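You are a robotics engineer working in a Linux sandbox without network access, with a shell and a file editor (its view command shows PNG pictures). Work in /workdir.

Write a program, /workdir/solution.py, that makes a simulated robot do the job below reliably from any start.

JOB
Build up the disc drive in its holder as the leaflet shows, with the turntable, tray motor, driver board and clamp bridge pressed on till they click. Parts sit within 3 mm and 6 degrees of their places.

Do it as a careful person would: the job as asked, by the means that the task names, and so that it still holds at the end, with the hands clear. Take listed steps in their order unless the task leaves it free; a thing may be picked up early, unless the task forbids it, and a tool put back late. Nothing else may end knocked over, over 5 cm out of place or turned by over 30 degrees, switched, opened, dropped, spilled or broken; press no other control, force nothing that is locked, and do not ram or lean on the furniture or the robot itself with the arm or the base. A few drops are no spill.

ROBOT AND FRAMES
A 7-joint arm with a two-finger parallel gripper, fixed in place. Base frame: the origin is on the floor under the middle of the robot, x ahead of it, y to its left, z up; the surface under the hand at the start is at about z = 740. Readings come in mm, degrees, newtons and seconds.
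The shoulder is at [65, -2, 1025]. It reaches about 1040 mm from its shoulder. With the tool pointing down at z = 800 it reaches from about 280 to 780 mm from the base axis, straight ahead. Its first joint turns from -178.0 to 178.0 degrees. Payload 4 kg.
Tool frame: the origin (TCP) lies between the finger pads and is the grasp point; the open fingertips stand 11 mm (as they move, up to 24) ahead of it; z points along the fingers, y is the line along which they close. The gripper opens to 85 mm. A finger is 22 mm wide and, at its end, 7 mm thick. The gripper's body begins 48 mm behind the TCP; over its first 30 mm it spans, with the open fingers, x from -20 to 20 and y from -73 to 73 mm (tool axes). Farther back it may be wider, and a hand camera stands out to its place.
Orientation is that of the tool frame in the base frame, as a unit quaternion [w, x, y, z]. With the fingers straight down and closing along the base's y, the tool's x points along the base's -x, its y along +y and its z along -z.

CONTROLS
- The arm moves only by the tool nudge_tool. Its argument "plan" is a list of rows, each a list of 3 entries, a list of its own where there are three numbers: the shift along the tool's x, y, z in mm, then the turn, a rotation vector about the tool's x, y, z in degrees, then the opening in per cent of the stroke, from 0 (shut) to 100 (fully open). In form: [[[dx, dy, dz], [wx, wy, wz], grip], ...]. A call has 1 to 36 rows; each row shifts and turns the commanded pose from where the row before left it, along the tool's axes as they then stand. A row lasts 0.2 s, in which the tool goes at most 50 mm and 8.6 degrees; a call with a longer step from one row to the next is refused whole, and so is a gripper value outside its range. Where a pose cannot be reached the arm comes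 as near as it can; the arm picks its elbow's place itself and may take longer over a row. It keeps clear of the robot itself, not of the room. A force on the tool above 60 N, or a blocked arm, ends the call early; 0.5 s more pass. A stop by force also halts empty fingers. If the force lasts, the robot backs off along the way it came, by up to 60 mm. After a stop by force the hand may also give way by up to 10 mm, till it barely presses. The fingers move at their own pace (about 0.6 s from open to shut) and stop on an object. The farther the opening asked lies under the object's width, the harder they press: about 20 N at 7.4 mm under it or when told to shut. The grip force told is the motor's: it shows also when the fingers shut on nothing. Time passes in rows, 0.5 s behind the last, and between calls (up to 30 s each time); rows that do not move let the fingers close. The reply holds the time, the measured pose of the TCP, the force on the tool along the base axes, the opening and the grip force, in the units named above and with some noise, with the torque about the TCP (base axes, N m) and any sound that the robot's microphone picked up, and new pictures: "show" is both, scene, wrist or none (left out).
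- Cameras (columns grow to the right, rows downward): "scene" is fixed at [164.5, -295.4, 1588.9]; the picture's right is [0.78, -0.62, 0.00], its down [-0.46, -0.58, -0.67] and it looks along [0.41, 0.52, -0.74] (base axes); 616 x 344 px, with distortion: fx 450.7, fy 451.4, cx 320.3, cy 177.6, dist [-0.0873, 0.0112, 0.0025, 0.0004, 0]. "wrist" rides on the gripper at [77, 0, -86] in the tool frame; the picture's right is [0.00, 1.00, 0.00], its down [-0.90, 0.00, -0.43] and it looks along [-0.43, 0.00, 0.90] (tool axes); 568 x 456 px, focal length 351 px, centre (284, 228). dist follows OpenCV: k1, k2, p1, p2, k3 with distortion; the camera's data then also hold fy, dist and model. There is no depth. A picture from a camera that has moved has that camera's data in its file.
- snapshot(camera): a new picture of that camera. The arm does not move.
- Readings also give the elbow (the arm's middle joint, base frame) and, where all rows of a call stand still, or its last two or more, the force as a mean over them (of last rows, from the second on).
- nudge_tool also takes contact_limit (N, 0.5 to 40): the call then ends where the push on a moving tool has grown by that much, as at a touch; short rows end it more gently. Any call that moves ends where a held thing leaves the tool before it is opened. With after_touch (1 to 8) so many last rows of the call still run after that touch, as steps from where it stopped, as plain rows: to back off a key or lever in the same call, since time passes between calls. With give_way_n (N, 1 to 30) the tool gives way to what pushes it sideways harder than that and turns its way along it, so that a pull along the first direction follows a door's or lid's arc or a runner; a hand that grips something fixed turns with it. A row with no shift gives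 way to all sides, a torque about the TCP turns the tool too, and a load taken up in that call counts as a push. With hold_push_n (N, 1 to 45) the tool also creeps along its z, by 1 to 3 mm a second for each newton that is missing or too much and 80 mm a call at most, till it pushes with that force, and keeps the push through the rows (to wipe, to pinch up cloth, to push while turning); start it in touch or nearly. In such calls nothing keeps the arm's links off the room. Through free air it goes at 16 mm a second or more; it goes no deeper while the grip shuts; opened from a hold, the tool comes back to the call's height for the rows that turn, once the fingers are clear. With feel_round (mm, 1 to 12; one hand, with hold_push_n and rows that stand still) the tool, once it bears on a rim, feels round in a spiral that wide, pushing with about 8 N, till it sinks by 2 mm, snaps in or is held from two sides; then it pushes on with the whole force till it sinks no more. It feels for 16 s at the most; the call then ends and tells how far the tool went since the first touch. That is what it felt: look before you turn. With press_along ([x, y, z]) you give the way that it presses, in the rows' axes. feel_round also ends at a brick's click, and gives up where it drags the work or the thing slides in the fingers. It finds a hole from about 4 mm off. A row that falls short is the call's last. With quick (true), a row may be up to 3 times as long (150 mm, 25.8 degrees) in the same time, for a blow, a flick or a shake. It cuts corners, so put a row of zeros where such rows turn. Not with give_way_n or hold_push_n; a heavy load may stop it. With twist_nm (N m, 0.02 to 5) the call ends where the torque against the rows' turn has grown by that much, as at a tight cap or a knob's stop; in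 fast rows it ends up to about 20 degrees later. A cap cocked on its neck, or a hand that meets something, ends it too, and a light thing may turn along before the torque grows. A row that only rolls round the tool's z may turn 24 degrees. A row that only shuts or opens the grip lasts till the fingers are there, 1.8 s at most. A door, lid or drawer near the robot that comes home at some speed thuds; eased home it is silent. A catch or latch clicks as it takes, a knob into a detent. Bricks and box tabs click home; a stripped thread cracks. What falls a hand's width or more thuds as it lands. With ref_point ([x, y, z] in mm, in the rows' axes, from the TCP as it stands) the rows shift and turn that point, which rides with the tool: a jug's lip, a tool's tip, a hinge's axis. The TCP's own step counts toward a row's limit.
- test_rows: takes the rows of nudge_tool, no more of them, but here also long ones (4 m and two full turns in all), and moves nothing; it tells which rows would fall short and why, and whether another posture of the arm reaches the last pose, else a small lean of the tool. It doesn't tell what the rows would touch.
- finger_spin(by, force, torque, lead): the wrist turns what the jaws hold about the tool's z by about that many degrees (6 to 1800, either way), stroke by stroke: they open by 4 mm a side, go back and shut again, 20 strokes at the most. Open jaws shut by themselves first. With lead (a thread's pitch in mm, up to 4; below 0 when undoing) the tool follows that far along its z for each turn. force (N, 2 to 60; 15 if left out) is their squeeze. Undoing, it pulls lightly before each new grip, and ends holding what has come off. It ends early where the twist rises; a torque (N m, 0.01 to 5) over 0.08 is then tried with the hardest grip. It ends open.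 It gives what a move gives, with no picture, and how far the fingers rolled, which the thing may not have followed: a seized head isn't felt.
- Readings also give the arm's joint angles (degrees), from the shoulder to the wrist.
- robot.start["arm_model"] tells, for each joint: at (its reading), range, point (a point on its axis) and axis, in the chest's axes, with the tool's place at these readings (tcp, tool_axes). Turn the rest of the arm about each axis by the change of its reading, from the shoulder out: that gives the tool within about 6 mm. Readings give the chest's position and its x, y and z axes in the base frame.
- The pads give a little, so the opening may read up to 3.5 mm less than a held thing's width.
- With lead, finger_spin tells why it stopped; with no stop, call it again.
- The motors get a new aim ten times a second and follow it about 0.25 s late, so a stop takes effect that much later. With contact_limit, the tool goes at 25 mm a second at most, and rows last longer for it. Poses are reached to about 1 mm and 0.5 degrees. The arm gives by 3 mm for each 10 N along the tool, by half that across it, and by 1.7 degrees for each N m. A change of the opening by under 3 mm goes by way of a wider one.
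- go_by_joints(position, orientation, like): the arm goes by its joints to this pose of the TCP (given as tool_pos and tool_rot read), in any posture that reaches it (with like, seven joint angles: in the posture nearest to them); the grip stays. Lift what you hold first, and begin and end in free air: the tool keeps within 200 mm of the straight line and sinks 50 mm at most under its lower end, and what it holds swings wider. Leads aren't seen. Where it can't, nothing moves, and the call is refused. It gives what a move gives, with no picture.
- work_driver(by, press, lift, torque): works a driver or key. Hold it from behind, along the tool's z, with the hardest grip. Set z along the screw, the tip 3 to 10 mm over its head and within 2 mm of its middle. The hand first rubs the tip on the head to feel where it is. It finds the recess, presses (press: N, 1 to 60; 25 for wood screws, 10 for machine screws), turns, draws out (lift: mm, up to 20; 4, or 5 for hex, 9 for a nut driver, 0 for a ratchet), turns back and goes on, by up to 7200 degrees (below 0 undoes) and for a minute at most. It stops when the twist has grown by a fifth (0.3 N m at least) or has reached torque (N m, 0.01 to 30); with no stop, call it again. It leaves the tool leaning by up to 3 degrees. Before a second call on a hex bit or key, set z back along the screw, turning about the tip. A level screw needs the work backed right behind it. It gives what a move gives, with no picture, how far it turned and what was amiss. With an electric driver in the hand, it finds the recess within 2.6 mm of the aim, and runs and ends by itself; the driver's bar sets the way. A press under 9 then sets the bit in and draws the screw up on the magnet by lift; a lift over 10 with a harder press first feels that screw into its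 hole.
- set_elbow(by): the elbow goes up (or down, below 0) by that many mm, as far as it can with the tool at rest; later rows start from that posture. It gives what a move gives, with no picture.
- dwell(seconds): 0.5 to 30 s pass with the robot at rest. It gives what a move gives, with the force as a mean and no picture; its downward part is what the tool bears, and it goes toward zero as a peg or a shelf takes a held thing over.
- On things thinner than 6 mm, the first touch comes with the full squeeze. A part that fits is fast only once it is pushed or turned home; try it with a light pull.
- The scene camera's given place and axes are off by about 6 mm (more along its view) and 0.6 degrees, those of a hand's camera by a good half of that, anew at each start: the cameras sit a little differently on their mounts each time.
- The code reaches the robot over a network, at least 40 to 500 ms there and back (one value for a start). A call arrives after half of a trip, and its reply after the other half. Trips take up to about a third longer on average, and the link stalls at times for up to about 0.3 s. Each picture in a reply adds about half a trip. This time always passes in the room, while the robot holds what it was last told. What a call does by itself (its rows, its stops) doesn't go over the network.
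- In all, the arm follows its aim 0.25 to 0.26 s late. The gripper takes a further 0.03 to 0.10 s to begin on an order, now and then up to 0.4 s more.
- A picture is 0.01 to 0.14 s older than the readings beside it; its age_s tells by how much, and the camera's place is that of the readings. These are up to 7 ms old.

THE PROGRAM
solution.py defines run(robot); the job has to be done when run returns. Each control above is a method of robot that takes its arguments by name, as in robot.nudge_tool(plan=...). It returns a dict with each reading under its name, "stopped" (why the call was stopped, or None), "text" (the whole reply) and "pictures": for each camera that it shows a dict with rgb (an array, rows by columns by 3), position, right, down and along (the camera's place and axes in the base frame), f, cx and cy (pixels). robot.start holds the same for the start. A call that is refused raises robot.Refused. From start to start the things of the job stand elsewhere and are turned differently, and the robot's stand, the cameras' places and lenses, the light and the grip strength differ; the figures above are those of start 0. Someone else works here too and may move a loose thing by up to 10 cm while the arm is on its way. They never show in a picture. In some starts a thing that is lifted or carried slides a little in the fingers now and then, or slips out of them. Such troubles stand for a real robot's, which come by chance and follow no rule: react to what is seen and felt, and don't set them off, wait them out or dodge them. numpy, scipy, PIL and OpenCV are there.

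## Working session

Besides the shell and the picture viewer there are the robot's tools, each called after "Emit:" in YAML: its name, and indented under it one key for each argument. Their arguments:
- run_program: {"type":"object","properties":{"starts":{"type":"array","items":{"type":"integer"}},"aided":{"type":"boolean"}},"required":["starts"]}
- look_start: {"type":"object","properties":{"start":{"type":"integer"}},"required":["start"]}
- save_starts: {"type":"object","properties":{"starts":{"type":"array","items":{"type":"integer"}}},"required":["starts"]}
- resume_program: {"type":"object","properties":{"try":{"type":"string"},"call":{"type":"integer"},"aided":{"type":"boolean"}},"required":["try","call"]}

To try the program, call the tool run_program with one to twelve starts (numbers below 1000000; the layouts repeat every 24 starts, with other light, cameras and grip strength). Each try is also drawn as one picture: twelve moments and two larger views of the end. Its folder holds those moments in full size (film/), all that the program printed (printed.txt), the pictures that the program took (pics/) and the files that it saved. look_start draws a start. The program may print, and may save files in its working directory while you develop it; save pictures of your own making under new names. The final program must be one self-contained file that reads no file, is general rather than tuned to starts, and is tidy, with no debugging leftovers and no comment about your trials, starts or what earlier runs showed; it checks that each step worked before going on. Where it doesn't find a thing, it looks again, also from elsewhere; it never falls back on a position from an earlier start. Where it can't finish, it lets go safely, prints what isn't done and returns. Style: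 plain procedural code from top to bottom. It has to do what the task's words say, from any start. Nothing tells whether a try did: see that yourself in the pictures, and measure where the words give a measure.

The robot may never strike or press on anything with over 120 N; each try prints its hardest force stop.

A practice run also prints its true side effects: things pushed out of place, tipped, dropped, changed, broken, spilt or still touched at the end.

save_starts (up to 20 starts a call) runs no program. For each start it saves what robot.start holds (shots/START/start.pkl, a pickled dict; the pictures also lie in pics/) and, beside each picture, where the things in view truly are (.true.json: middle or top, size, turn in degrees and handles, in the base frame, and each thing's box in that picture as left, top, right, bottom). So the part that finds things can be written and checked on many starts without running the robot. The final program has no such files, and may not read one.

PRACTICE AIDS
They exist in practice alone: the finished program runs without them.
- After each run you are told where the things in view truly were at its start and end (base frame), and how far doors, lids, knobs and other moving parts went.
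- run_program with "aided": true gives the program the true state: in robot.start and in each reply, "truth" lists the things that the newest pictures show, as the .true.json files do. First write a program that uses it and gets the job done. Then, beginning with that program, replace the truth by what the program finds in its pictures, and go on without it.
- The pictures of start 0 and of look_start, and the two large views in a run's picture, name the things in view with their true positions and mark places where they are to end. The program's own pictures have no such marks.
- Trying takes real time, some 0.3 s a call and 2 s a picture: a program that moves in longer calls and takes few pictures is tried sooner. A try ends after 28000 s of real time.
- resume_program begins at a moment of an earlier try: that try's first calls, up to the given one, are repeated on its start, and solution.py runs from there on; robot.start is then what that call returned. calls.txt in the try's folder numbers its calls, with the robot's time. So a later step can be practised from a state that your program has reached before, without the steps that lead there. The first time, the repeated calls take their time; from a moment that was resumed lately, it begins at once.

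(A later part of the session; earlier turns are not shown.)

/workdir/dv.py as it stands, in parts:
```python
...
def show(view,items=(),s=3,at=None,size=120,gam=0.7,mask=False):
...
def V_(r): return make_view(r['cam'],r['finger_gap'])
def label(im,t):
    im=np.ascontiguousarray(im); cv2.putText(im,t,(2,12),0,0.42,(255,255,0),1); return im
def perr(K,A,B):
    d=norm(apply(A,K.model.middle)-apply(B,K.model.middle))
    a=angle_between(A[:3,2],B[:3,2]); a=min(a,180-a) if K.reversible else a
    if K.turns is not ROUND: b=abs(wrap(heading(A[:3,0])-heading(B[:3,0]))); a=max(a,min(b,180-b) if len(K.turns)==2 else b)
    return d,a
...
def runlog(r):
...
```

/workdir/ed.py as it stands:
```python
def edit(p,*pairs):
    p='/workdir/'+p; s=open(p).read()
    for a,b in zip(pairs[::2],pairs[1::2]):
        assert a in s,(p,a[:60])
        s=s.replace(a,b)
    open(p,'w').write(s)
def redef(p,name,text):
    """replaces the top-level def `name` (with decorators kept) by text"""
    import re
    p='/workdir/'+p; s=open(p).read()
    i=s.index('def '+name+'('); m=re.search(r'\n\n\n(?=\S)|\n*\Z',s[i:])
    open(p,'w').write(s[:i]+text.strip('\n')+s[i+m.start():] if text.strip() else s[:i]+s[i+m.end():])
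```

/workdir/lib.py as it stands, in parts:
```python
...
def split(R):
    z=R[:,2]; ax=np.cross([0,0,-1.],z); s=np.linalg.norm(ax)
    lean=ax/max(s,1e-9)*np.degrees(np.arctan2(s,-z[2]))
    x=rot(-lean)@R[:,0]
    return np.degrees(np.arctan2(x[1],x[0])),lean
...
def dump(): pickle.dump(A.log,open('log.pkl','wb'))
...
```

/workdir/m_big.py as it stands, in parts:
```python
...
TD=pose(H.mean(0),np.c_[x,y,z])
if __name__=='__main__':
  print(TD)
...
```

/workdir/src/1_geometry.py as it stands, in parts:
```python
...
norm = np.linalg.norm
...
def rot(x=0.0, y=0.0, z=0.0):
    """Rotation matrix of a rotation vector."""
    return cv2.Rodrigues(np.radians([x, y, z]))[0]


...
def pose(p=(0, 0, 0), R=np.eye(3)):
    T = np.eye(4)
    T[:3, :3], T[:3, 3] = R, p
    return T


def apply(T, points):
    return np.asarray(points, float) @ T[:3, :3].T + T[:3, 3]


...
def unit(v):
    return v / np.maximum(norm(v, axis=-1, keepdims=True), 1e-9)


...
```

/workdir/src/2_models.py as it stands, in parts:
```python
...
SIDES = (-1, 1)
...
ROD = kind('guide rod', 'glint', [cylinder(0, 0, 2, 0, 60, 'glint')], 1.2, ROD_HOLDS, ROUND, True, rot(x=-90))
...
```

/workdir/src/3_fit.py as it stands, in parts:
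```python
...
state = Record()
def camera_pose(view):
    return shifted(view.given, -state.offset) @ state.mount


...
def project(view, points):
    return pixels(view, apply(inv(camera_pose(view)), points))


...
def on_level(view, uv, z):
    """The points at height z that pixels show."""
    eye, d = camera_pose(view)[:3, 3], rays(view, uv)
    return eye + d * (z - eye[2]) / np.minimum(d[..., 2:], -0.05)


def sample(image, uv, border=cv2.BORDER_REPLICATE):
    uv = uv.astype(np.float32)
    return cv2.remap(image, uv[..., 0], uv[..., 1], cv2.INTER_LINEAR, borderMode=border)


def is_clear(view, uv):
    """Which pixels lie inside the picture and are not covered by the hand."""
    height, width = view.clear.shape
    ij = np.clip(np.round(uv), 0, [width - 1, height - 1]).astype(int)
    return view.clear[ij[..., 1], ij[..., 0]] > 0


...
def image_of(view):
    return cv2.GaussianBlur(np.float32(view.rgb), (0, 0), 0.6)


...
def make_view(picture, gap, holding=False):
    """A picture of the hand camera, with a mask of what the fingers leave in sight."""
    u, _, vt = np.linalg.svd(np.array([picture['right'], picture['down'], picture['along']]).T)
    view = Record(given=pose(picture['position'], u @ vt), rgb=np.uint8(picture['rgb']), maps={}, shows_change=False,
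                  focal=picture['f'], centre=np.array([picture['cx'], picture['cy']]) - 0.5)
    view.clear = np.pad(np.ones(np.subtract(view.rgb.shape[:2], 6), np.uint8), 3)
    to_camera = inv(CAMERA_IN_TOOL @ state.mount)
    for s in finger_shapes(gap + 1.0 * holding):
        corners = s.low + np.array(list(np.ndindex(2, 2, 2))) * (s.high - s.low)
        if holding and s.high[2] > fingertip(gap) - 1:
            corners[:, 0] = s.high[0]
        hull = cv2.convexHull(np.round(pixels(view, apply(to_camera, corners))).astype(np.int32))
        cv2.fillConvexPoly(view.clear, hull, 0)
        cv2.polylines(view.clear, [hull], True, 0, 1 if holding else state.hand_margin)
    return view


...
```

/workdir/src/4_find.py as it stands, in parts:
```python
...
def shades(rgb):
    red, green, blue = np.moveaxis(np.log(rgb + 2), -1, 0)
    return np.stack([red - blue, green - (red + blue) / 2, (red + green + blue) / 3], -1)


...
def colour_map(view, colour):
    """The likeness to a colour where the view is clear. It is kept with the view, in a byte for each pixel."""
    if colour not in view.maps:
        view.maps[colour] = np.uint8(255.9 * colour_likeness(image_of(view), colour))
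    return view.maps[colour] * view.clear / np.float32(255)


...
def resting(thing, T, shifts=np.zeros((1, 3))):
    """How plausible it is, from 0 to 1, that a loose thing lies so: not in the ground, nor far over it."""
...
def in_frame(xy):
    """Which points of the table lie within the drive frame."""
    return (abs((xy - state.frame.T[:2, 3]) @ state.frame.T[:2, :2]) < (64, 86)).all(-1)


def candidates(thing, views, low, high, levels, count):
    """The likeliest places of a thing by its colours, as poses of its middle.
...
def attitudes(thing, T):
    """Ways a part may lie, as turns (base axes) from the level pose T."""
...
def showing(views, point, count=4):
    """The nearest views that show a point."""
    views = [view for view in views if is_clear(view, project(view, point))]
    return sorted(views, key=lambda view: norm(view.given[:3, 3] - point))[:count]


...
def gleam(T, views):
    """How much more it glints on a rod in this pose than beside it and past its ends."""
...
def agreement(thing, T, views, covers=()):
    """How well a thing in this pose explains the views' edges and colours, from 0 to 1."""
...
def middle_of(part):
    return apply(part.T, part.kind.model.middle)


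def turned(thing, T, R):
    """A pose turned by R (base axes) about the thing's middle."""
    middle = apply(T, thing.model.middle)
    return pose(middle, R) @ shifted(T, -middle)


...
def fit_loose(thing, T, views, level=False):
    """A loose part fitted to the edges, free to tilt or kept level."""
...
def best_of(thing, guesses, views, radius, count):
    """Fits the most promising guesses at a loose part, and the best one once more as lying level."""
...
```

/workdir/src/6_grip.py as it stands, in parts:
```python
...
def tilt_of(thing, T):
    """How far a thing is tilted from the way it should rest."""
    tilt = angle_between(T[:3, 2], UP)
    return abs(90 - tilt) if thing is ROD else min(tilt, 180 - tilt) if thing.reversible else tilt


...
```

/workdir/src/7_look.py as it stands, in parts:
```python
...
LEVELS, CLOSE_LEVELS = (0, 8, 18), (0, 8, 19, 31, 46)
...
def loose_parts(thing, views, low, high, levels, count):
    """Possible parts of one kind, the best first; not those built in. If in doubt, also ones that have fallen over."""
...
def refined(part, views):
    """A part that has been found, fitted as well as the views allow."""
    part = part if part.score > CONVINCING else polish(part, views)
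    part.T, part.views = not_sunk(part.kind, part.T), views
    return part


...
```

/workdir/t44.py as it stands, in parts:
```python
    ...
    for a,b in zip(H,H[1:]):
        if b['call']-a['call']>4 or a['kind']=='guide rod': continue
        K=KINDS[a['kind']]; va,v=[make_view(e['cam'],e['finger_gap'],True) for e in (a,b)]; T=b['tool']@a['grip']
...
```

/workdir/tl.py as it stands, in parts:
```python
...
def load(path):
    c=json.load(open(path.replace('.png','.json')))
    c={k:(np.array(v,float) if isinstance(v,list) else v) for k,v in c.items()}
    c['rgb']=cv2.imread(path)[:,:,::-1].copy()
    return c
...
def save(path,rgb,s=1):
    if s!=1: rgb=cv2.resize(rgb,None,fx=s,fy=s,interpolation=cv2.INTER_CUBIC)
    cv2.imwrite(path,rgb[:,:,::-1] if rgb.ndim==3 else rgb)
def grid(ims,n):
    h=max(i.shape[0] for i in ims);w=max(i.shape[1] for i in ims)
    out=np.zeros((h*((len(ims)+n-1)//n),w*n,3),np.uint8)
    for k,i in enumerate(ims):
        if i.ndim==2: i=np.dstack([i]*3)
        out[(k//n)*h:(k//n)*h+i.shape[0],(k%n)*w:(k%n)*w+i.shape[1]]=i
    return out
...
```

View /workdir/v/a.png

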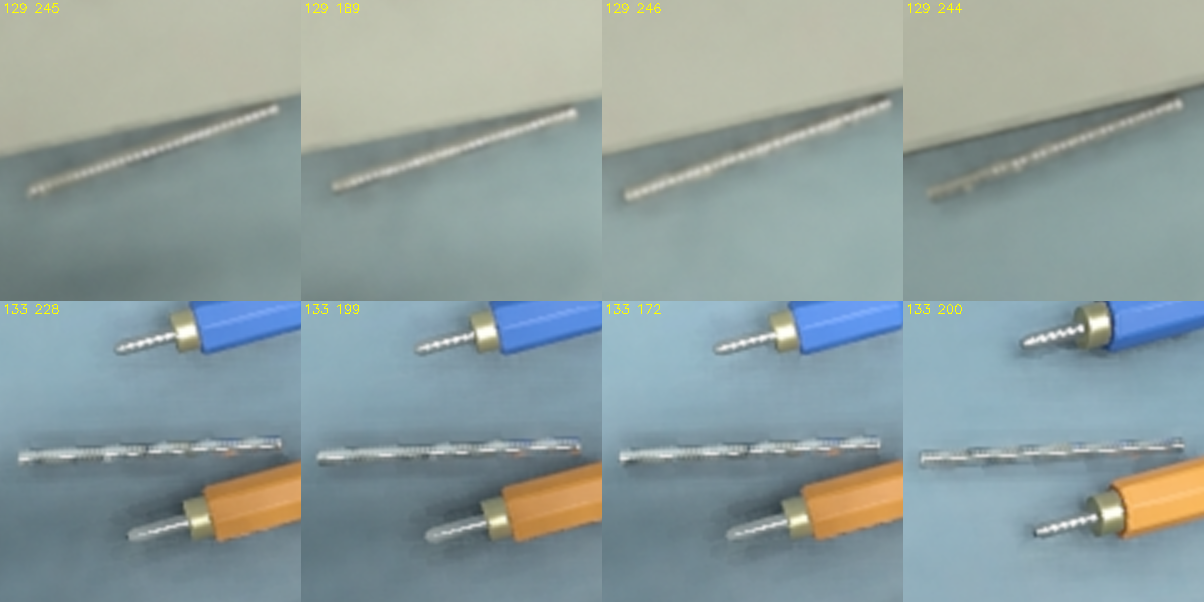

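```bash
cd /workdir && export OMP_NUM_THREADS=1 OPENBLAS_NUM_THREADS=1; cat > t47.py <<'P'
from dv import *
import dv, inspect
def parts(T,view):
    middle = apply(T, ROD.model.middle)
    side = unit(np.cross(T[:3, 2], camera_pose(view)[:3, 3] - middle))
    along, across = np.meshgrid(np.arange(-44, 45.0), np.arange(-6, 6.1, 0.75))
    uv = project(view, middle + along[..., None] * T[:3, 2] + across[..., None] * side)
    strip = shades(sample(image_of(view), uv)) * [10, 10, 5]
    clear = is_clear(view, uv).all(0); on_rod = clear & (abs(along[0]) < 28)
    uneven = norm(strip[1] - strip[-2], axis=1)
    apart = np.minimum(norm(strip - strip[1], axis=2), norm(strip - strip[-2], axis=2))
    ridge = np.clip(apart[6:11].max(0), 0, 1) / (1 + uneven ** 2)
    goes_on = np.clip(np.maximum(apart.max(0), uneven) - 0.3, 0, 1) * clear
    ends = sorted(np.median(goes_on[sign * along[0] > 33]) for sign in SIDES)
    sparkle = np.median(abs(np.diff(strip[6:11, on_rod, 2], 2)).max(0))
    darker = np.median((strip[[1, -2], :, 2].min(0) - strip[6:11, :, 2].min(0))[on_rod])
    return np.array([np.mean(ridge[on_rod]),np.median(uneven[on_rod]),*ends,sparkle,darker,gleam(T,[view])])
for r,p,yaw,cs in (('035_start129',(519,-96,742.),7,(188,189,190)),('035_start133',(715,-173,742.),-12,(171,172,173))):
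    L=runlog(r); p=np.array(p); T=pose(p,rot(z=yaw+90)@rot(y=90))@pose(-ROD.model.middle)
    V=[V_(e) for e in L if e['call'] in cs and 'cam' in e]; state.mishaps=0
    f=fit_loose(ROD,T,V,True); print(r,'true fit',f.score,middle_of(f))
    for v in V: print('  ridge uneven e0 e1 sparkle darker gleam',parts(f.T,v),agreement(ROD,f.T,[v]))
    for q in loose_parts(ROD,V,p[:2]-130,p[:2]+130,CLOSE_LEVELS,3): print('   found',round(q.score,2),middle_of(q),q.T[:3,2])
P
python t47.py; ls t*.py | tr '\n' ' '
```

```text
035_start129 true fit 0.17384354677870173 [518.78 -96.28 742.  ]
  ridge uneven e0 e1 sparkle darker gleam [ 0.28  1.55  0.51  1.    0.45 -0.18  0.71] 0.09639980005842366
  ridge uneven e0 e1 sparkle darker gleam [0.39 1.45 0.15 1.   0.44 0.23 0.7 ] 0.1863923845096026
  ridge uneven e0 e1 sparkle darker gleam [ 0.3   1.47  0.31  1.    0.35 -0.15  0.74] 0.12937032490214126
   found 0.17 [518.9  -96.33 741.9 ] [-0.11  0.99 -0.  ]
   found 0.05 [408.65  37.78 741.91] [-0.08  1.    0.  ]
   found 0.05 [ 522.41 -122.18  741.9 ] [-0.17  0.99 -0.  ]
   found 0.04 [394.82   5.14 741.9 ] [-0.99 -0.1  -0.  ]
035_start133 true fit 0.2264670219908862 [ 715.35 -172.56  742.  ]
  ridge uneven e0 e1 sparkle darker gleam [0.42 0.89 0.   1.   0.5  1.02 0.79] 0.2332924435349878
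  ridge uneven e0 e1 sparkle darker gleam [ 0.26  1.51  1.    1.    0.83 -0.05  0.76] 0.043886516378060576
  ridge uneven e0 e1 sparkle darker gleam [0.56 0.66 0.   1.   0.65 1.16 0.7 ] 0.25504538238386226
   found 0.19 [ 715.25 -172.56  741.9 ] [-0.21 -0.98 -0.  ]
   found 0.19 [ 615.47 -246.04  741.9 ] [ 0.  1. -0.]
   found 0.1 [ 611.73 -291.48  741.9 ] [-0.16 -0.99  0.  ]
   found 0.03 [798.81 -51.69 763.51] [-1.    0.04 -0.04]
   found 0.01 [785.55 -93.2  741.9 ] [-0.99 -0.15  0.  ]
   found 0.0 [807.1  -83.2  742.15] [-1.   -0.02  0.09]
```

```bash
cd /workdir && nproc; free -g | head -2; ls -d runs/0[23]*_start* | wc -l; ls runs/*/rgb.bin | sed 's/_start.*//' | uniq -c; cat > t48.py <<'P'
# collects rod candidates (true and false) with their strips
from dv import *
import re
from multiprocessing import Pool
ALONG,ACROSS=np.meshgrid(np.arange(-46,47.0),np.arange(-7.5,7.6,0.75))
def strips(T,view):
    middle=apply(T,ROD.model.middle); side=unit(np.cross(T[:3,2],camera_pose(view)[:3,3]-middle))
    uv=project(view,middle+ALONG[...,None]*T[:3,2]+ACROSS[...,None]*side)
    return dict(rgb=np.float16(sample(image_of(view),uv)),glint=np.float16(sample(colour_map(view,'glint'),uv)),clear=is_clear(view,uv),gleam=gleam(T,[view]),old=agreement(ROD,T,[view]),dist=norm(camera_pose(view)[:3,3]-middle))
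def work(r):
    f='v/rod_%s.pkl'%r
    if os.path.exists(f): return
    try: L=runlog(r)
    except Exception as e: print(r,e); return
    state.mishaps=0
    founds=[i for i,e in enumerate(L) if e['tag']=='found']
    rods=[(L[i]['call'],L[i]['T']) for i in founds if L[i]['kind']=='guide rod']
    if not rods: return
    extra={'035_start129':[(519,-96,742)],'035_start133':[(715,-173,742)]}.get(r,[])
    spots=[apply(T,ROD.model.middle) for c,T in rods]+[np.array(p,float) for p in extra]
    last=10**6 if extra else rods[-1][0]
    groups=[]
    V=[(i,e) for i,e in enumerate(L) if 'cam' in e and e['tag'] in('view','found') and 30<e['call']<=last]
    k=0
    while k+2<len(V):
        g=V[k:k+3]; h=[e['cam']['position'][2]-740 for i,e in g]
        if g[2][0]-g[0][0]==2 and np.ptp(h)<4 and 185<h[0]<256: groups.append([e for i,e in g]); k+=3
        else: k+=1
    out=[]
    for g in groups:
        W=[V_(e) for e in g]; c=np.mean([on_level(v,np.array(v.centre)+[0,-70],742.) for v in W],0)
        if in_frame(c[:2]): continue
        for place in candidates(ROD,W,c[:2]-130,c[:2]+130,CLOSE_LEVELS,6):
            T=place@pose(R=ROD.lying)@pose(-ROD.model.middle); near=showing(W,place[:3,3])
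            if not near: continue
            p=best_of(ROD,[turned(ROD,T,R) for R in attitudes(ROD,T)],near,7,3)
            m=middle_of(p)
            out.append(dict(run=r,call=g[-1]['call'],T=p.T,mid=m,score=p.score,rest=resting(ROD,p.T)[0],d=min(norm(m-s) for s in spots),off=norm((m-c)[:2]),views=[strips(p.T,v) for v in near]))
    pickle.dump(out,open(f,'wb'))
if __name__=='__main__':
    runs=[p.split('/')[1] for p in sorted(glob.glob('runs/*/rgb.bin')) if p[5:8] in('029','030','031','032','034','035') and os.path.exists(p.replace('rgb.bin','log.pkl'))][::-1]
    print(len(runs)); Pool(int(sys.argv[1])).map(work,runs,1)
P
export OMP_NUM_THREADS=1 OPENBLAS_NUM_THREADS=1; (timeout 560 python t48.py $(nproc)); ls v/rod_* | wc -l
```

```text
2
               total        used        free      shared  buff/cache   available
Mem:               3           0           2           0           0           3
80
      2 runs/027
      1 runs/028
      8 runs/029
      1 runs/030
      8 runs/031
      8 runs/032
      3 runs/033
      8 runs/034
      8 runs/035
41
13
```

```bash
cd /workdir && export OMP_NUM_THREADS=1 OPENBLAS_NUM_THREADS=1; nohup python t48.py 2 > v/t48.log 2>&1 &
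cd /workdir; cat > t49.py <<'P'
from dv import *
D=[d for f in sorted(glob.glob('v/rod_0*.pkl')) for d in pickle.load(open(f,'rb'))]
pos=[d for d in D if d['d']<2.5]; neg=[d for d in D if d['d']>25]
if __name__=='__main__':
    print(len(D),len(pos),len(neg))
    print('pos',np.sort([d['score'] for d in pos])[:25]); print('neg',np.sort([d['score'] for d in neg])[::-1][:25])
    def im(d): 
        a=np.hstack([np.uint8(255*(np.float32(v['rgb'])/255)**.7) for v in d['views'][:1]]); return label(cv2.resize(a,None,fx=3.2,fy=2.4,interpolation=cv2.INTER_CUBIC),'%s %d %.2f g%.2f'%(d['run'][9:],d['call'],d['score'],np.mean([v['gleam'] for v in d['views']])))
    A=sorted(pos,key=lambda d:d['score'])[:20]+sorted(neg,key=lambda d:-d['score'])[:16]+sorted(neg,key=lambda d:-np.mean([v['gleam'] for v in d['views']]))[:20]
    save('v/a.png',grid([im(d) for d in A],4))
P
python t49.py
```

```text
602 81 512
pos [0.16 0.16 0.17 0.18 0.19 0.2  0.22 0.22 0.23 0.27 0.28 0.29 0.36 0.37 0.37 0.38 0.39 0.42 0.43 0.43 0.44 0.44 0.44 0.45 0.46]
neg [0.34 0.3  0.28 0.26 0.26 0.25 0.25 0.24 0.24 0.23 0.22 0.2  0.2  0.2  0.2  0.2  0.19 0.19 0.19 0.18 0.18 0.18 0.18 0.18 0.18]
```

View /workdir/v/a.png

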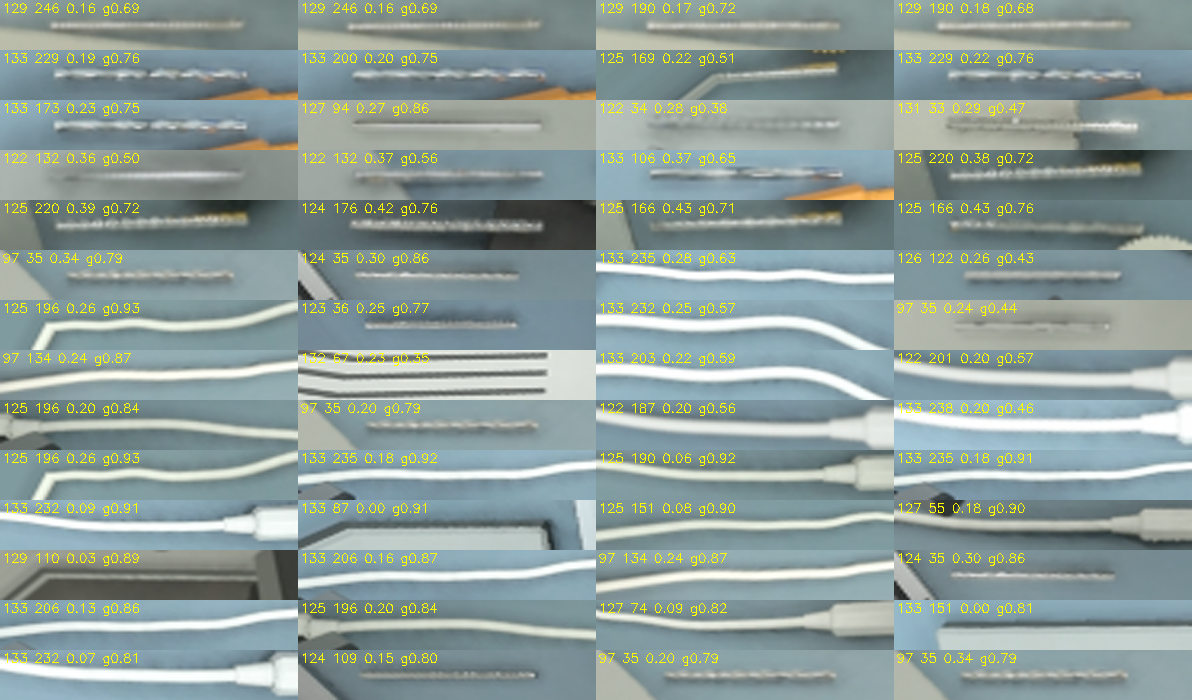

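```bash
cd /workdir && export OMP_NUM_THREADS=1 OPENBLAS_NUM_THREADS=1; sleep 500; ls v/rod_* | wc -l
```

```text
38
```

```bash
cd /workdir && export OMP_NUM_THREADS=1 OPENBLAS_NUM_THREADS=1; sleep 420; ls v/rod_* | wc -l; cat > t50.py <<'P'
from t49 import *
al=np.arange(-46,47.0)
# a misplaced sighting of a real rod is no negative: its sight line passes a true rod
byrun={}
for d in pos: byrun.setdefault(d['run'],[]).append(d)
def twin(d): return any(abs(d['T'][:3,2]@p['T'][:3,2])>0.93 and norm((d['mid']-p['mid'])[:2])<70 for p in byrun.get(d['run'],[])) and d['mid'][2]>752
neg=[d for d in neg if not twin(d)]
def like(v,side=5,k=1.0,e=(0.8,0.5),win=(32,39),sp=0.25,floor=0.3,off=0.25):
    strip=shades(np.float32(v['rgb']))*[10,10,5]; clear=v['clear'][10-side:11+side].all(0); on=clear&(abs(al)<28)
    if on.sum()<20: return None
    a,b,bar=strip[10-side],strip[10+side],strip[8:13]
    ridge=np.clip(norm(bar-np.clip(bar,np.minimum(a,b),np.maximum(a,b)),axis=2).max(0)*k-off,0,1)*clear
    ends=sorted(np.median(ridge[(s*al>=win[0])&(s*al<=win[1])]) for s in SIDES)
    sparkle=np.median(abs(np.diff(bar[:,on,2],2)).max(0))
    darker=np.median((np.minimum(a,b)[:,2]-bar[:,:,2].min(0))[on])
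    return np.mean(ridge[on])*(1-e[0]*ends[0])*(1-e[1]*ends[1])*np.clip(sparkle/sp,floor,1)*np.clip(2-darker,0,1)*np.sqrt(max(v['gleam'],0))
def score(d,f=like,**k):
    s=[f(v,**k) or 0 for v in d['views']]; old=np.mean([v['old'] for v in d['views']])
    return np.mean(s)*(d['score']/old if old>0.01 else d['rest'])
def rep(name,f):
    p=np.sort([f(d) for d in pos]); n=np.sort([f(d) for d in neg])[::-1]
    print(name,'pos',p[[0,2,5,10,20,40,len(p)//2]],'neg',n[[0,2,5,10,20,40]],'err %d'%min((p<t).sum()+(n>t).sum() for t in np.arange(0,1,.01)))
def pics(f):
    def im(d):
        v=d['views'][0]; a=np.uint8(255*(np.float32(v['rgb'])/255)**.7); return label(cv2.resize(a,None,fx=3.2,fy=2.4,interpolation=cv2.INTER_CUBIC),'%s %d old%.2f new%.2f n%d o%d'%(d['run'][9:],d['call'],d['score'],f(d),len(d['views']),d['off']))
    save('v/a.png',grid([im(d) for d in sorted(pos,key=f)[:20]+sorted(neg,key=lambda d:-f(d))[:28]],4))
if __name__=='__main__':
    print(len(pos),len(neg)); rep('old',lambda d:d['score'])
    for k in ({},dict(side=4),dict(side=6),dict(side=7),dict(k=1.5),dict(k=2,off=.5),dict(e=(.9,.7)),dict(e=(.7,.7)),dict(win=(33,44)),dict(sp=.35),dict(sp=.15),dict(floor=.1),dict(off=0.1),dict(off=.4)): rep(str(k),lambda d:score(d,**k))
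    pics(score)
P
python t50.py
```

```text
40
265 1751
old pos [0.03 0.14 0.17 0.22 0.27 0.3  0.57] neg [0.5  0.36 0.34 0.3  0.25 0.18] err 30
{} pos [0.25 0.35 0.55 0.61 0.67 0.77 1.  ] neg [0.79 0.7  0.62 0.56 0.51 0.45] err 14
{'side': 4} pos [0.26 0.45 0.55 0.61 0.69 0.82 1.07] neg [0.83 0.73 0.66 0.6  0.56 0.48] err 17
{'side': 6} pos [0.14 0.3  0.51 0.59 0.61 0.67 0.99] neg [0.84 0.7  0.57 0.54 0.5  0.45] err 14
{'side': 7} pos [0.03 0.28 0.39 0.5  0.58 0.62 0.97] neg [0.9  0.75 0.62 0.56 0.51 0.45] err 24
{'k': 1.5} pos [0.29 0.35 0.54 0.57 0.61 0.75 1.05] neg [0.8  0.73 0.64 0.59 0.54 0.47] err 24
{'k': 2, 'off': 0.5} pos [0.29 0.35 0.52 0.57 0.6  0.74 1.05] neg [0.8  0.73 0.64 0.59 0.54 0.47] err 25
{'e': (0.9, 0.7)} pos [0.23 0.33 0.35 0.47 0.56 0.69 0.99] neg [0.78 0.7  0.58 0.56 0.49 0.42] err 28
{'e': (0.7, 0.7)} pos [0.23 0.33 0.35 0.47 0.56 0.69 0.99] neg [0.78 0.7  0.58 0.56 0.49 0.42] err 28
{'win': (33, 44)} pos [0.25 0.36 0.58 0.63 0.66 0.7  1.04] neg [0.81 0.78 0.62 0.58 0.52 0.47] err 14
{'sp': 0.35} pos [0.24 0.29 0.42 0.51 0.63 0.77 0.99] neg [0.79 0.66 0.59 0.51 0.47 0.42] err 19
{'sp': 0.15} pos [0.25 0.35 0.55 0.62 0.67 0.77 1.02] neg [0.79 0.75 0.69 0.6  0.55 0.49] err 17
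{'floor': 0.1} pos [0.25 0.35 0.55 0.61 0.67 0.77 1.  ] neg [0.79 0.7  0.62 0.56 0.51 0.45] err 14
{'off': 0.1} pos [0.29 0.34 0.55 0.6  0.64 0.75 1.01] neg [0.77 0.71 0.6  0.58 0.52 0.46] err 17
{'off': 0.4} pos [0.2  0.34 0.43 0.57 0.62 0.73 1.03] neg [0.81 0.68 0.61 0.57 0.5  0.45] err 19
```

View /workdir/v/a.png

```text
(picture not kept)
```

```bash
cd /workdir && export OMP_NUM_THREADS=1 OPENBLAS_NUM_THREADS=1; pgrep -f t48.py; cat > t51.py <<'P'
from t50 import *
import t50
def like2(v,side=5,far=7,u=2.0,w=0.5,e=(0.8,0.4),win=(33,44),sp=0.25,floor=0.3,off=0.2,ue=0.0,dk=2,wide=0):
    strip=shades(np.float32(v['rgb']))*[10,10,5]; clear=v['clear'][10-far:11+far].all(0); on=clear&(abs(al)<28)
    if on.sum()<20: return None
    a,b,bar=strip[10-side],strip[10+side],strip[8:13]
    out=norm(strip-np.clip(strip,np.minimum(a,b),np.maximum(a,b)),axis=2)
    ridge=np.clip(out[8:13].max(0)-off,0,1)*clear
    uneven=norm(a-b,axis=1)
    A,B=strip[10-far],strip[10+far]
    on_go=np.clip(np.minimum(norm(strip-A,axis=2),norm(strip-B,axis=2))[8-wide:13+wide].max(0)-.3,0,1)*clear if wide else ridge
    ends=sorted(np.median(np.maximum(on_go,ue*np.clip(uneven-.3,0,1)*clear)[(s*al>=win[0])&(s*al<=win[1])]) for s in SIDES)
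    sparkle=np.median(abs(np.diff(bar[:,on,2],2)).max(0))
    darker=np.median((np.minimum(a,b)[:,2]-bar[:,:,2].min(0))[on])
    return np.mean((ridge/(1+(uneven/u)**2))[on])*(1-e[0]*ends[0])*(1-e[1]*ends[1])*np.clip(sparkle/sp,floor,1)*np.clip(dk-darker,0,1)*np.sqrt(max(v['gleam'],0))
def sc(d,**k):
    s=[like2(v,**k) or 0 for v in d['views']]; f=d['score']/max(np.mean([v['old'] for v in d['views']]),1e-3)
    return np.mean(s)*(np.clip(f,0,1.2) if d['score']>0.02 else d['rest'])
def rep2(name,f):
    o=name.ljust(26)
    for n0 in (1,3):
        p=np.sort([f(d) for d in pos if len(d['views'])>=n0]); n=np.sort([f(d) for d in neg if len(d['views'])>=n0])[::-1]
        o+=' | pos %s neg %s e%d'%(p[[0,2,5,10]],n[[0,2,5,10]],min((p<t).sum()+(n>t).sum() for t in np.arange(0,1,.01)))
    print(o,flush=True)
if __name__=='__main__':
    rep2('old',lambda d:d['score'])
    for k in ({},dict(u=1.5),dict(u=3),dict(u=5),dict(ue=.3),dict(ue=.6),dict(wide=1),dict(wide=3),dict(e=(.9,.3)),dict(e=(.9,.5)),dict(sp=.35),dict(side=4),dict(side=6),dict(dk=1.7),dict(dk=2.5),dict(win=(32,38))): rep2(str(k),lambda d:sc(d,**k))
P
timeout 550 python t51.py
```

```text
old                        | pos [0.03 0.14 0.17 0.22] neg [0.5  0.36 0.34 0.3 ] e30 | pos [0.14 0.16 0.19 0.25] neg [0.25 0.2  0.18 0.17] e8
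{}                         | pos [0.24 0.26 0.42 0.48] neg [0.57 0.53 0.47 0.44] e14 | pos [0.25 0.42 0.48 0.55] neg [0.44 0.41 0.38 0.33] e3
{'u': 1.5}                 | pos [0.18 0.23 0.38 0.41] neg [0.55 0.52 0.43 0.4 ] e18 | pos [0.22 0.39 0.41 0.47] neg [0.4  0.37 0.35 0.29] e4
{'u': 3}                   | pos [0.24 0.35 0.43 0.54] neg [0.58 0.56 0.51 0.47] e14 | pos [0.28 0.43 0.57 0.61] neg [0.49 0.45 0.4  0.37] e3
{'u': 5}                   | pos [0.24 0.35 0.46 0.56] neg [0.62 0.59 0.56 0.5 ] e14 | pos [0.31 0.44 0.63 0.66] neg [0.54 0.46 0.43 0.4 ] e3
{'ue': 0.3}                | pos [0.22 0.26 0.42 0.45] neg [0.55 0.48 0.43 0.39] e13 | pos [0.22 0.42 0.47 0.54] neg [0.37 0.37 0.33 0.3 ] e2
{'ue': 0.6}                | pos [0.19 0.26 0.36 0.43] neg [0.55 0.43 0.41 0.35] e13 | pos [0.19 0.42 0.43 0.48] neg [0.34 0.31 0.29 0.24] e2
{'wide': 1}                | pos [0.16 0.26 0.34 0.4 ] neg [0.55 0.45 0.36 0.32] e12 | pos [0.16 0.39 0.4  0.42] neg [0.32 0.28 0.26 0.21] e2
{'wide': 3}                | pos [0.15 0.26 0.3  0.39] neg [0.55 0.36 0.34 0.31] e9 | pos [0.15 0.38 0.39 0.41] neg [0.27 0.26 0.21 0.2 ] e1
{'e': (0.9, 0.3)}          | pos [0.24 0.26 0.42 0.48] neg [0.57 0.53 0.48 0.45] e16 | pos [0.25 0.42 0.49 0.56] neg [0.46 0.44 0.4  0.35] e4
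{'e': (0.9, 0.5)}          | pos [0.24 0.26 0.42 0.44] neg [0.57 0.53 0.45 0.41] e16 | pos [0.25 0.42 0.44 0.48] neg [0.43 0.36 0.34 0.3 ] e3
{'sp': 0.35}               | pos [0.19 0.24 0.34 0.43] neg [0.45 0.45 0.42 0.37] e13 | pos [0.19 0.35 0.46 0.49] neg [0.39 0.33 0.3  0.26] e4
{'side': 4}                | pos [0.2  0.23 0.41 0.45] neg [0.61 0.55 0.49 0.43] e18 | pos [0.23 0.41 0.43 0.54] neg [0.4  0.38 0.34 0.3 ] e2
{'side': 6}                | pos [0.14 0.28 0.35 0.42] neg [0.6  0.53 0.49 0.41] e18 | pos [0.25 0.4  0.44 0.49] neg [0.49 0.39 0.34 0.31] e4
{'dk': 1.7}                | pos [0.08 0.25 0.33 0.47] neg [0.57 0.53 0.47 0.44] e16 | pos [0.25 0.37 0.48 0.55] neg [0.44 0.41 0.38 0.33] e3
{'dk': 2.5}                | pos [0.25 0.28 0.47 0.49] neg [0.57 0.55 0.48 0.44] e12 | pos [0.25 0.47 0.48 0.55] neg [0.44 0.41 0.38 0.33] e2
{'win': (32, 38)}          | pos [0.24 0.26 0.35 0.47] neg [0.55 0.44 0.42 0.36] e11 | pos [0.25 0.42 0.48 0.54] neg [0.34 0.32 0.28 0.21] e1
```

```bash
cd /workdir && export OMP_NUM_THREADS=1 OPENBLAS_NUM_THREADS=1; cat > t52.py <<'P'
from t51 import *
B=dict(wide=3,u=3,dk=2.5,win=(32,38))
for k in ({},dict(u=2),dict(u=4),dict(win=(33,44)),dict(win=(33,40)),dict(dk=2),dict(e=(.8,.3)),dict(e=(.9,.3)),dict(e=(.7,.3)),dict(e=(.85,.2)),dict(wide=5),dict(ue=.3),dict(sp=.3),dict(off=0)): rep2(str(k),lambda d:sc(d,**{**B,**k}))
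import t50
t50.pos=[d for d in pos if len(d['views'])>=2]; t50.neg=[d for d in neg if len(d['views'])>=2]
t50.pics(lambda d:sc(d,**B))
P
timeout 550 python t52.py
```

```text
{}                         | pos [0.17 0.3  0.34 0.46] neg [0.56 0.38 0.33 0.32] e8 | pos [0.17 0.32 0.45 0.46] neg [0.3  0.29 0.28 0.21] e2
{'u': 2}                   | pos [0.15 0.27 0.29 0.39] neg [0.56 0.36 0.32 0.31] e9 | pos [0.15 0.29 0.38 0.4 ] neg [0.26 0.25 0.21 0.17] e2
{'u': 4}                   | pos [0.18 0.3  0.34 0.49] neg [0.57 0.39 0.35 0.34] e8 | pos [0.18 0.34 0.48 0.5 ] neg [0.33 0.32 0.31 0.25] e2
{'win': (33, 44)}          | pos [0.17 0.3  0.45 0.46] neg [0.56 0.49 0.37 0.32] e8 | pos [0.17 0.45 0.46 0.48] neg [0.31 0.29 0.28 0.22] e2
{'win': (33, 40)}          | pos [0.17 0.31 0.42 0.46] neg [0.56 0.44 0.35 0.32] e8 | pos [0.17 0.42 0.44 0.46] neg [0.31 0.29 0.28 0.22] e1
{'dk': 2}                  | pos [0.17 0.3  0.32 0.43] neg [0.56 0.35 0.32 0.31] e9 | pos [0.17 0.32 0.45 0.46] neg [0.3  0.29 0.26 0.2 ] e2
{'e': (0.8, 0.3)}          | pos [0.2  0.34 0.37 0.52] neg [0.56 0.41 0.38 0.36] e9 | pos [0.2  0.35 0.52 0.53] neg [0.35 0.33 0.32 0.24] e3
{'e': (0.9, 0.3)}          | pos [0.2  0.31 0.35 0.51] neg [0.56 0.41 0.38 0.35] e9 | pos [0.2  0.34 0.51 0.53] neg [0.35 0.33 0.32 0.24] e4
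{'e': (0.7, 0.3)}          | pos [0.2  0.35 0.38 0.53] neg [0.56 0.41 0.39 0.37] e9 | pos [0.2  0.37 0.53 0.54] neg [0.35 0.33 0.32 0.26] e2
{'e': (0.85, 0.2)}         | pos [0.23 0.35 0.39 0.54] neg [0.56 0.46 0.43 0.4 ] e9 | pos [0.23 0.36 0.54 0.59] neg [0.4  0.38 0.37 0.27] e4
{'wide': 5}                | pos [0.17 0.29 0.34 0.46] neg [0.56 0.38 0.33 0.31] e8 | pos [0.17 0.31 0.45 0.46] neg [0.3  0.29 0.28 0.21] e2
{'ue': 0.3}                | pos [0.17 0.3  0.34 0.46] neg [0.56 0.38 0.33 0.32] e8 | pos [0.17 0.32 0.45 0.46] neg [0.29 0.28 0.27 0.21] e2
{'sp': 0.3}                | pos [0.15 0.3  0.34 0.45] neg [0.56 0.38 0.32 0.3 ] e8 | pos [0.15 0.32 0.45 0.46] neg [0.3  0.29 0.28 0.2 ] e2
{'off': 0}                 | pos [0.17 0.3  0.34 0.46] neg [0.57 0.38 0.34 0.33] e8 | pos [0.17 0.32 0.45 0.46] neg [0.31 0.3  0.28 0.22] e2
```

View /workdir/v/a.png

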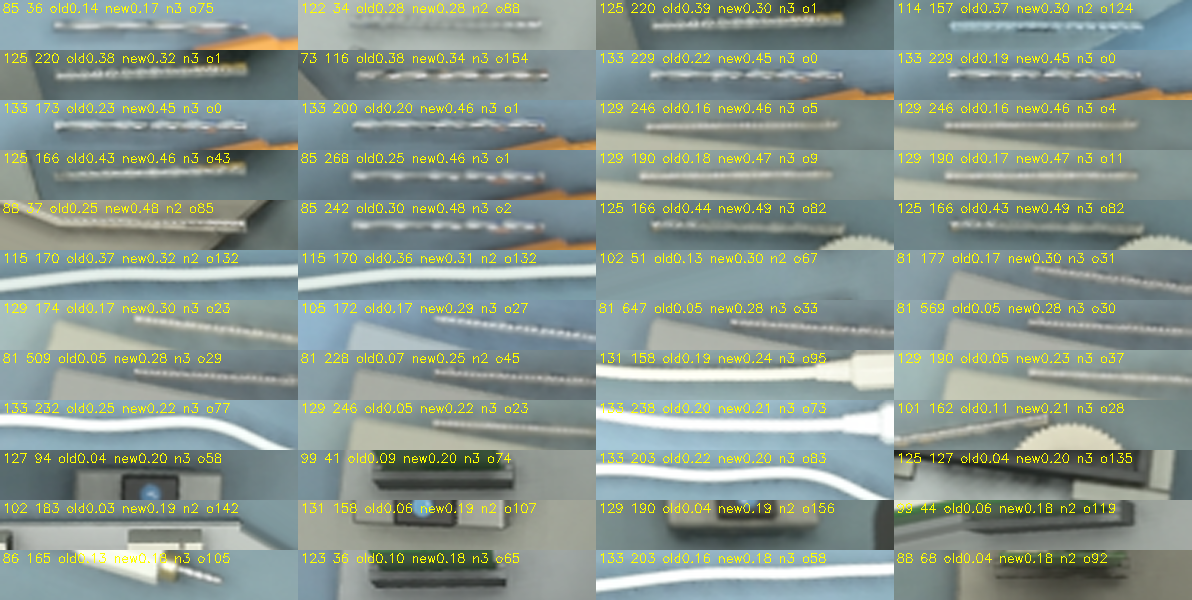

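```bash
cd /workdir && export OMP_NUM_THREADS=1 OPENBLAS_NUM_THREADS=1; mkdir -p old && cp -r src old/src_035 && cat > e1.py <<'P'
from ed import *
redef('src/4_find.py','rod_likeness','''
def rod_likeness(T, view):
    """How much a view shows a thin, sparkling bar here that stands out from both its sides and has free ends."""
    middle = apply(T, ROD.model.middle)
    side = unit(np.cross(T[:3, 2], camera_pose(view)[:3, 3] - middle))
    along, across = np.meshgrid(np.arange(-40, 41.0), np.arange(-5.25, 5.3, 0.75))
    uv = project(view, middle + along[..., None] * T[:3, 2] + across[..., None] * side)
    strip = shades(sample(image_of(view), uv)) * [10, 10, 5]
    clear = is_clear(view, uv).all(0)
    on_rod = clear & (abs(along[0]) < 28)
    if on_rod.sum() < 20:
        return 0.0
    bar, (low, high) = strip[5:10, on_rod], np.sort(strip[[2, -3]][:, on_rod], 0)
    ridge = np.minimum(norm(bar - np.clip(bar, low, high), axis=2).max(0), 0.85)
    ridge /= 1 + np.square((high - low) / 3).sum(1)
    apart = np.minimum(norm(strip - strip[0], axis=2), norm(strip - strip[-1], axis=2))
    goes_on = np.clip(apart[2:-2].max(0) - 0.3, 0, 1) * clear
    ends = sorted(np.median(goes_on[sign * along[0] > 32]) for sign in SIDES)
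    sparkle = np.median(abs(np.diff(bar[..., 2], 2)).max(0))
    darker = np.median(low[:, 2] - bar[..., 2].min(0))
    return (ridge.mean() * (1 - 0.8 * ends[0]) * (1 - 0.4 * ends[1])
            * np.clip(sparkle / 0.25, 0.3, 1) * np.clip(2.5 - darker, 0, 1))
''')
P
python e1.py; cat > t53.py <<'P'
# replays the close rod searches
from dv import *
from multiprocessing import Pool
def work(r):
    L=runlog(r); state.mishaps=0; out=[]
    jobs=[(i,L[i]['T']) for i,e in enumerate(L) if e['tag']=='found' and e['kind']=='guide rod']
    if r in EX: p,y,c=EX[r]; jobs.append(([i for i,e in enumerate(L) if e['call']==c][0],pose(p,rot(z=y+90)@rot(y=90))@pose(-ROD.model.middle)))
    for i,T in jobs:
        m=apply(T,ROD.model.middle)
        if in_frame(m[:2]): continue
        gs=[[V_(e) for e in L[k-2:k+1]] for k in range(i,max(i-12,2),-1) if all('cam' in e and 185<e['cam']['position'][2]-m[2]<215 for e in L[k-2:k+1])]
        gs=[g for g in gs if len(showing(g,m))==3]
        if not gs: continue
        V=min(gs,key=lambda g:sum(norm(project(v,m)-v.centre-[0,-70]) for v in g)); t=time.time()
        F=loose_parts(ROD,V,m[:2]-130,m[:2]+130,CLOSE_LEVELS,3); p=max(F,key=lambda p:p.score+0.1*(norm(middle_of(p)-m)<20)); p=refined(p,V)
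        d,a=perr(ROD,p.T,T); other=max([q.score for q in F if norm(middle_of(q)-m)>20],default=0)
        out.append((p.score,'%s %d s%.2f other %.2f d%.1f a%.1f tilt %.1f/%.1f %.0fs'%(r,L[i]['call'],p.score,other,d,a,tilt_of(ROD,p.T),tilt_of(ROD,T),time.time()-t),d,a))
    for s,t,d,a in out:
        if s<0.5 or d>1 or a>2: print(t,flush=True)
    return [o[0] for o in out]
EX={'035_start129':((519,-96,742.),7,190),'035_start133':((715,-173,742.),-12,173)}
if __name__=='__main__':
    runs=[p.split('/')[1] for p in sorted(glob.glob('runs/*/log.pkl')) if p[5:8] in('029','031','032','034','035')][::-1]
    S=sum(Pool(2).map(work,runs,1),[]); print(len(S),np.percentile(S,[0,5,25,50,75]))
P
timeout 570 python t53.py
```

```text
035_start133 173 s0.37 other 0.10 d0.5 a0.0 tilt 0.0/0.0 8s
035_start129 190 s0.39 other 0.20 d0.4 a0.5 tilt 0.0/0.0 11s
035_start125 169 s0.46 other 0.35 d0.2 a0.0 tilt 0.0/0.0 13s
035_start125 220 s0.36 other 0.04 d0.1 a0.0 tilt 0.0/0.0 9s
034_start110 169 s0.49 other 0.16 d1.8 a0.1 tilt 0.0/0.0 10s
034_start122 132 s0.47 other 0.45 d0.2 a0.0 tilt 0.0/0.0 11s
034_start122 187 s0.57 other 0.10 d6.6 a2.7 tilt 10.5/8.0 10s
034_start122 212 s0.59 other 0.17 d1.1 a0.4 tilt 7.5/7.5 12s
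032_start113 199 s0.45 other 0.28 d0.0 a0.0 tilt 0.0/0.0 11s
032_start109 206 s0.40 other 0.23 d4.3 a0.4 tilt 0.0/0.0 9s
032_start106 174 s0.66 other 0.00 d6.0 a0.5 tilt 0.0/0.0 1s
031_start115 144 s0.89 other 0.00 d1.4 a0.7 tilt 0.0/0.5 2s
031_start114 163 s0.67 other 0.67 d111.9 a14.0 tilt 0.0/0.0 2s
031_start107 199 s0.42 other 0.20 d0.6 a0.5 tilt 0.0/0.0 13s
031_start98 175 s0.58 other 0.23 d0.9 a2.4 tilt 8.0/10.3 13s
031_start98 189 s0.58 other 0.12 d0.9 a2.0 tilt 10.5/8.5 13s
031_start101 162 s0.48 other 0.11 d0.1 a0.5 tilt 0.0/0.0 13s
029_start85 271 s0.38 other 0.06 d0.5 a0.1 tilt 0.0/0.0 8s
029_start86 165 s0.48 other 0.14 d0.1 a0.0 tilt 0.0/0.0 14s
029_start81 236 s0.46 other 0.23 d0.2 a0.5 tilt 0.0/0.0 10s
029_start81 351 s0.46 other 0.24 d0.6 a0.5 tilt 0.0/0.0 8s
029_start81 578 s0.47 other 0.24 d0.1 a0.0 tilt 0.0/0.0 8s
029_start81 634 s0.46 other 0.23 d0.2 a0.0 tilt 0.0/0.0 8s
029_start81 683 s0.47 other 0.24 d0.2 a0.5 tilt 0.0/0.0 8s
029_start81 733 s0.47 other 0.23 d0.2 a0.0 tilt 0.0/0.0 8s
102 [0.36 0.42 0.57 0.73 0.89]
```

```bash
cd /workdir && export OMP_NUM_THREADS=1 OPENBLAS_NUM_THREADS=1; cat > t54.py <<'P'
from dv import *
ims=[]
for r,c in (('034_start122',187),('032_start109',206),('032_start106',174),('034_start110',169)):
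    L=runlog(r); state.mishaps=0; i=[i for i,e in enumerate(L) if e['call']==c and e['tag']=='found'][0]; T=L[i]['T']; m=apply(T,ROD.model.middle)
    V=[V_(e) for e in L[i-2:i+1]]
    F=loose_parts(ROD,V,m[:2]-130,m[:2]+130,CLOSE_LEVELS,3); p=max(F,key=lambda p:p.score+0.1*(norm(middle_of(p)-m)<20)); p=refined(p,V)
    print(r,m,middle_of(p),'gleam old %.2f new %.2f'%(gleam(T,V),gleam(p.T,V)),'agree old %.2f new %.2f'%(agreement(ROD,T,V),agreement(ROD,p.T,V)))
    for v in V: ims.append(label(show(v,[(ROD.model,T),(ROD.model,p.T)],s=2.6,at=m,size=125),r[-3:]))
save('v/a.png',grid(ims,4))
P
python t54.py
```

```text
034_start122 [ 546.2  -176.65  747.65] [ 545.83 -177.06  747.77] gleam old 0.75 new 0.75 agree old 0.56 new 0.56
032_start109 [ 716.42 -168.06  741.92] [ 715.34 -172.18  741.9 ] gleam old 0.69 new 0.77 agree old 0.32 new 0.33
032_start106 [625.21  11.24 749.91] [625.28  11.25 749.91] gleam old 0.64 new 0.63 agree old 0.52 new 0.53
034_start110 [520.91 -80.75 749.99] [520.97 -80.56 749.9 ] gleam old 0.78 new 0.78 agree old 0.50 new 0.53
```

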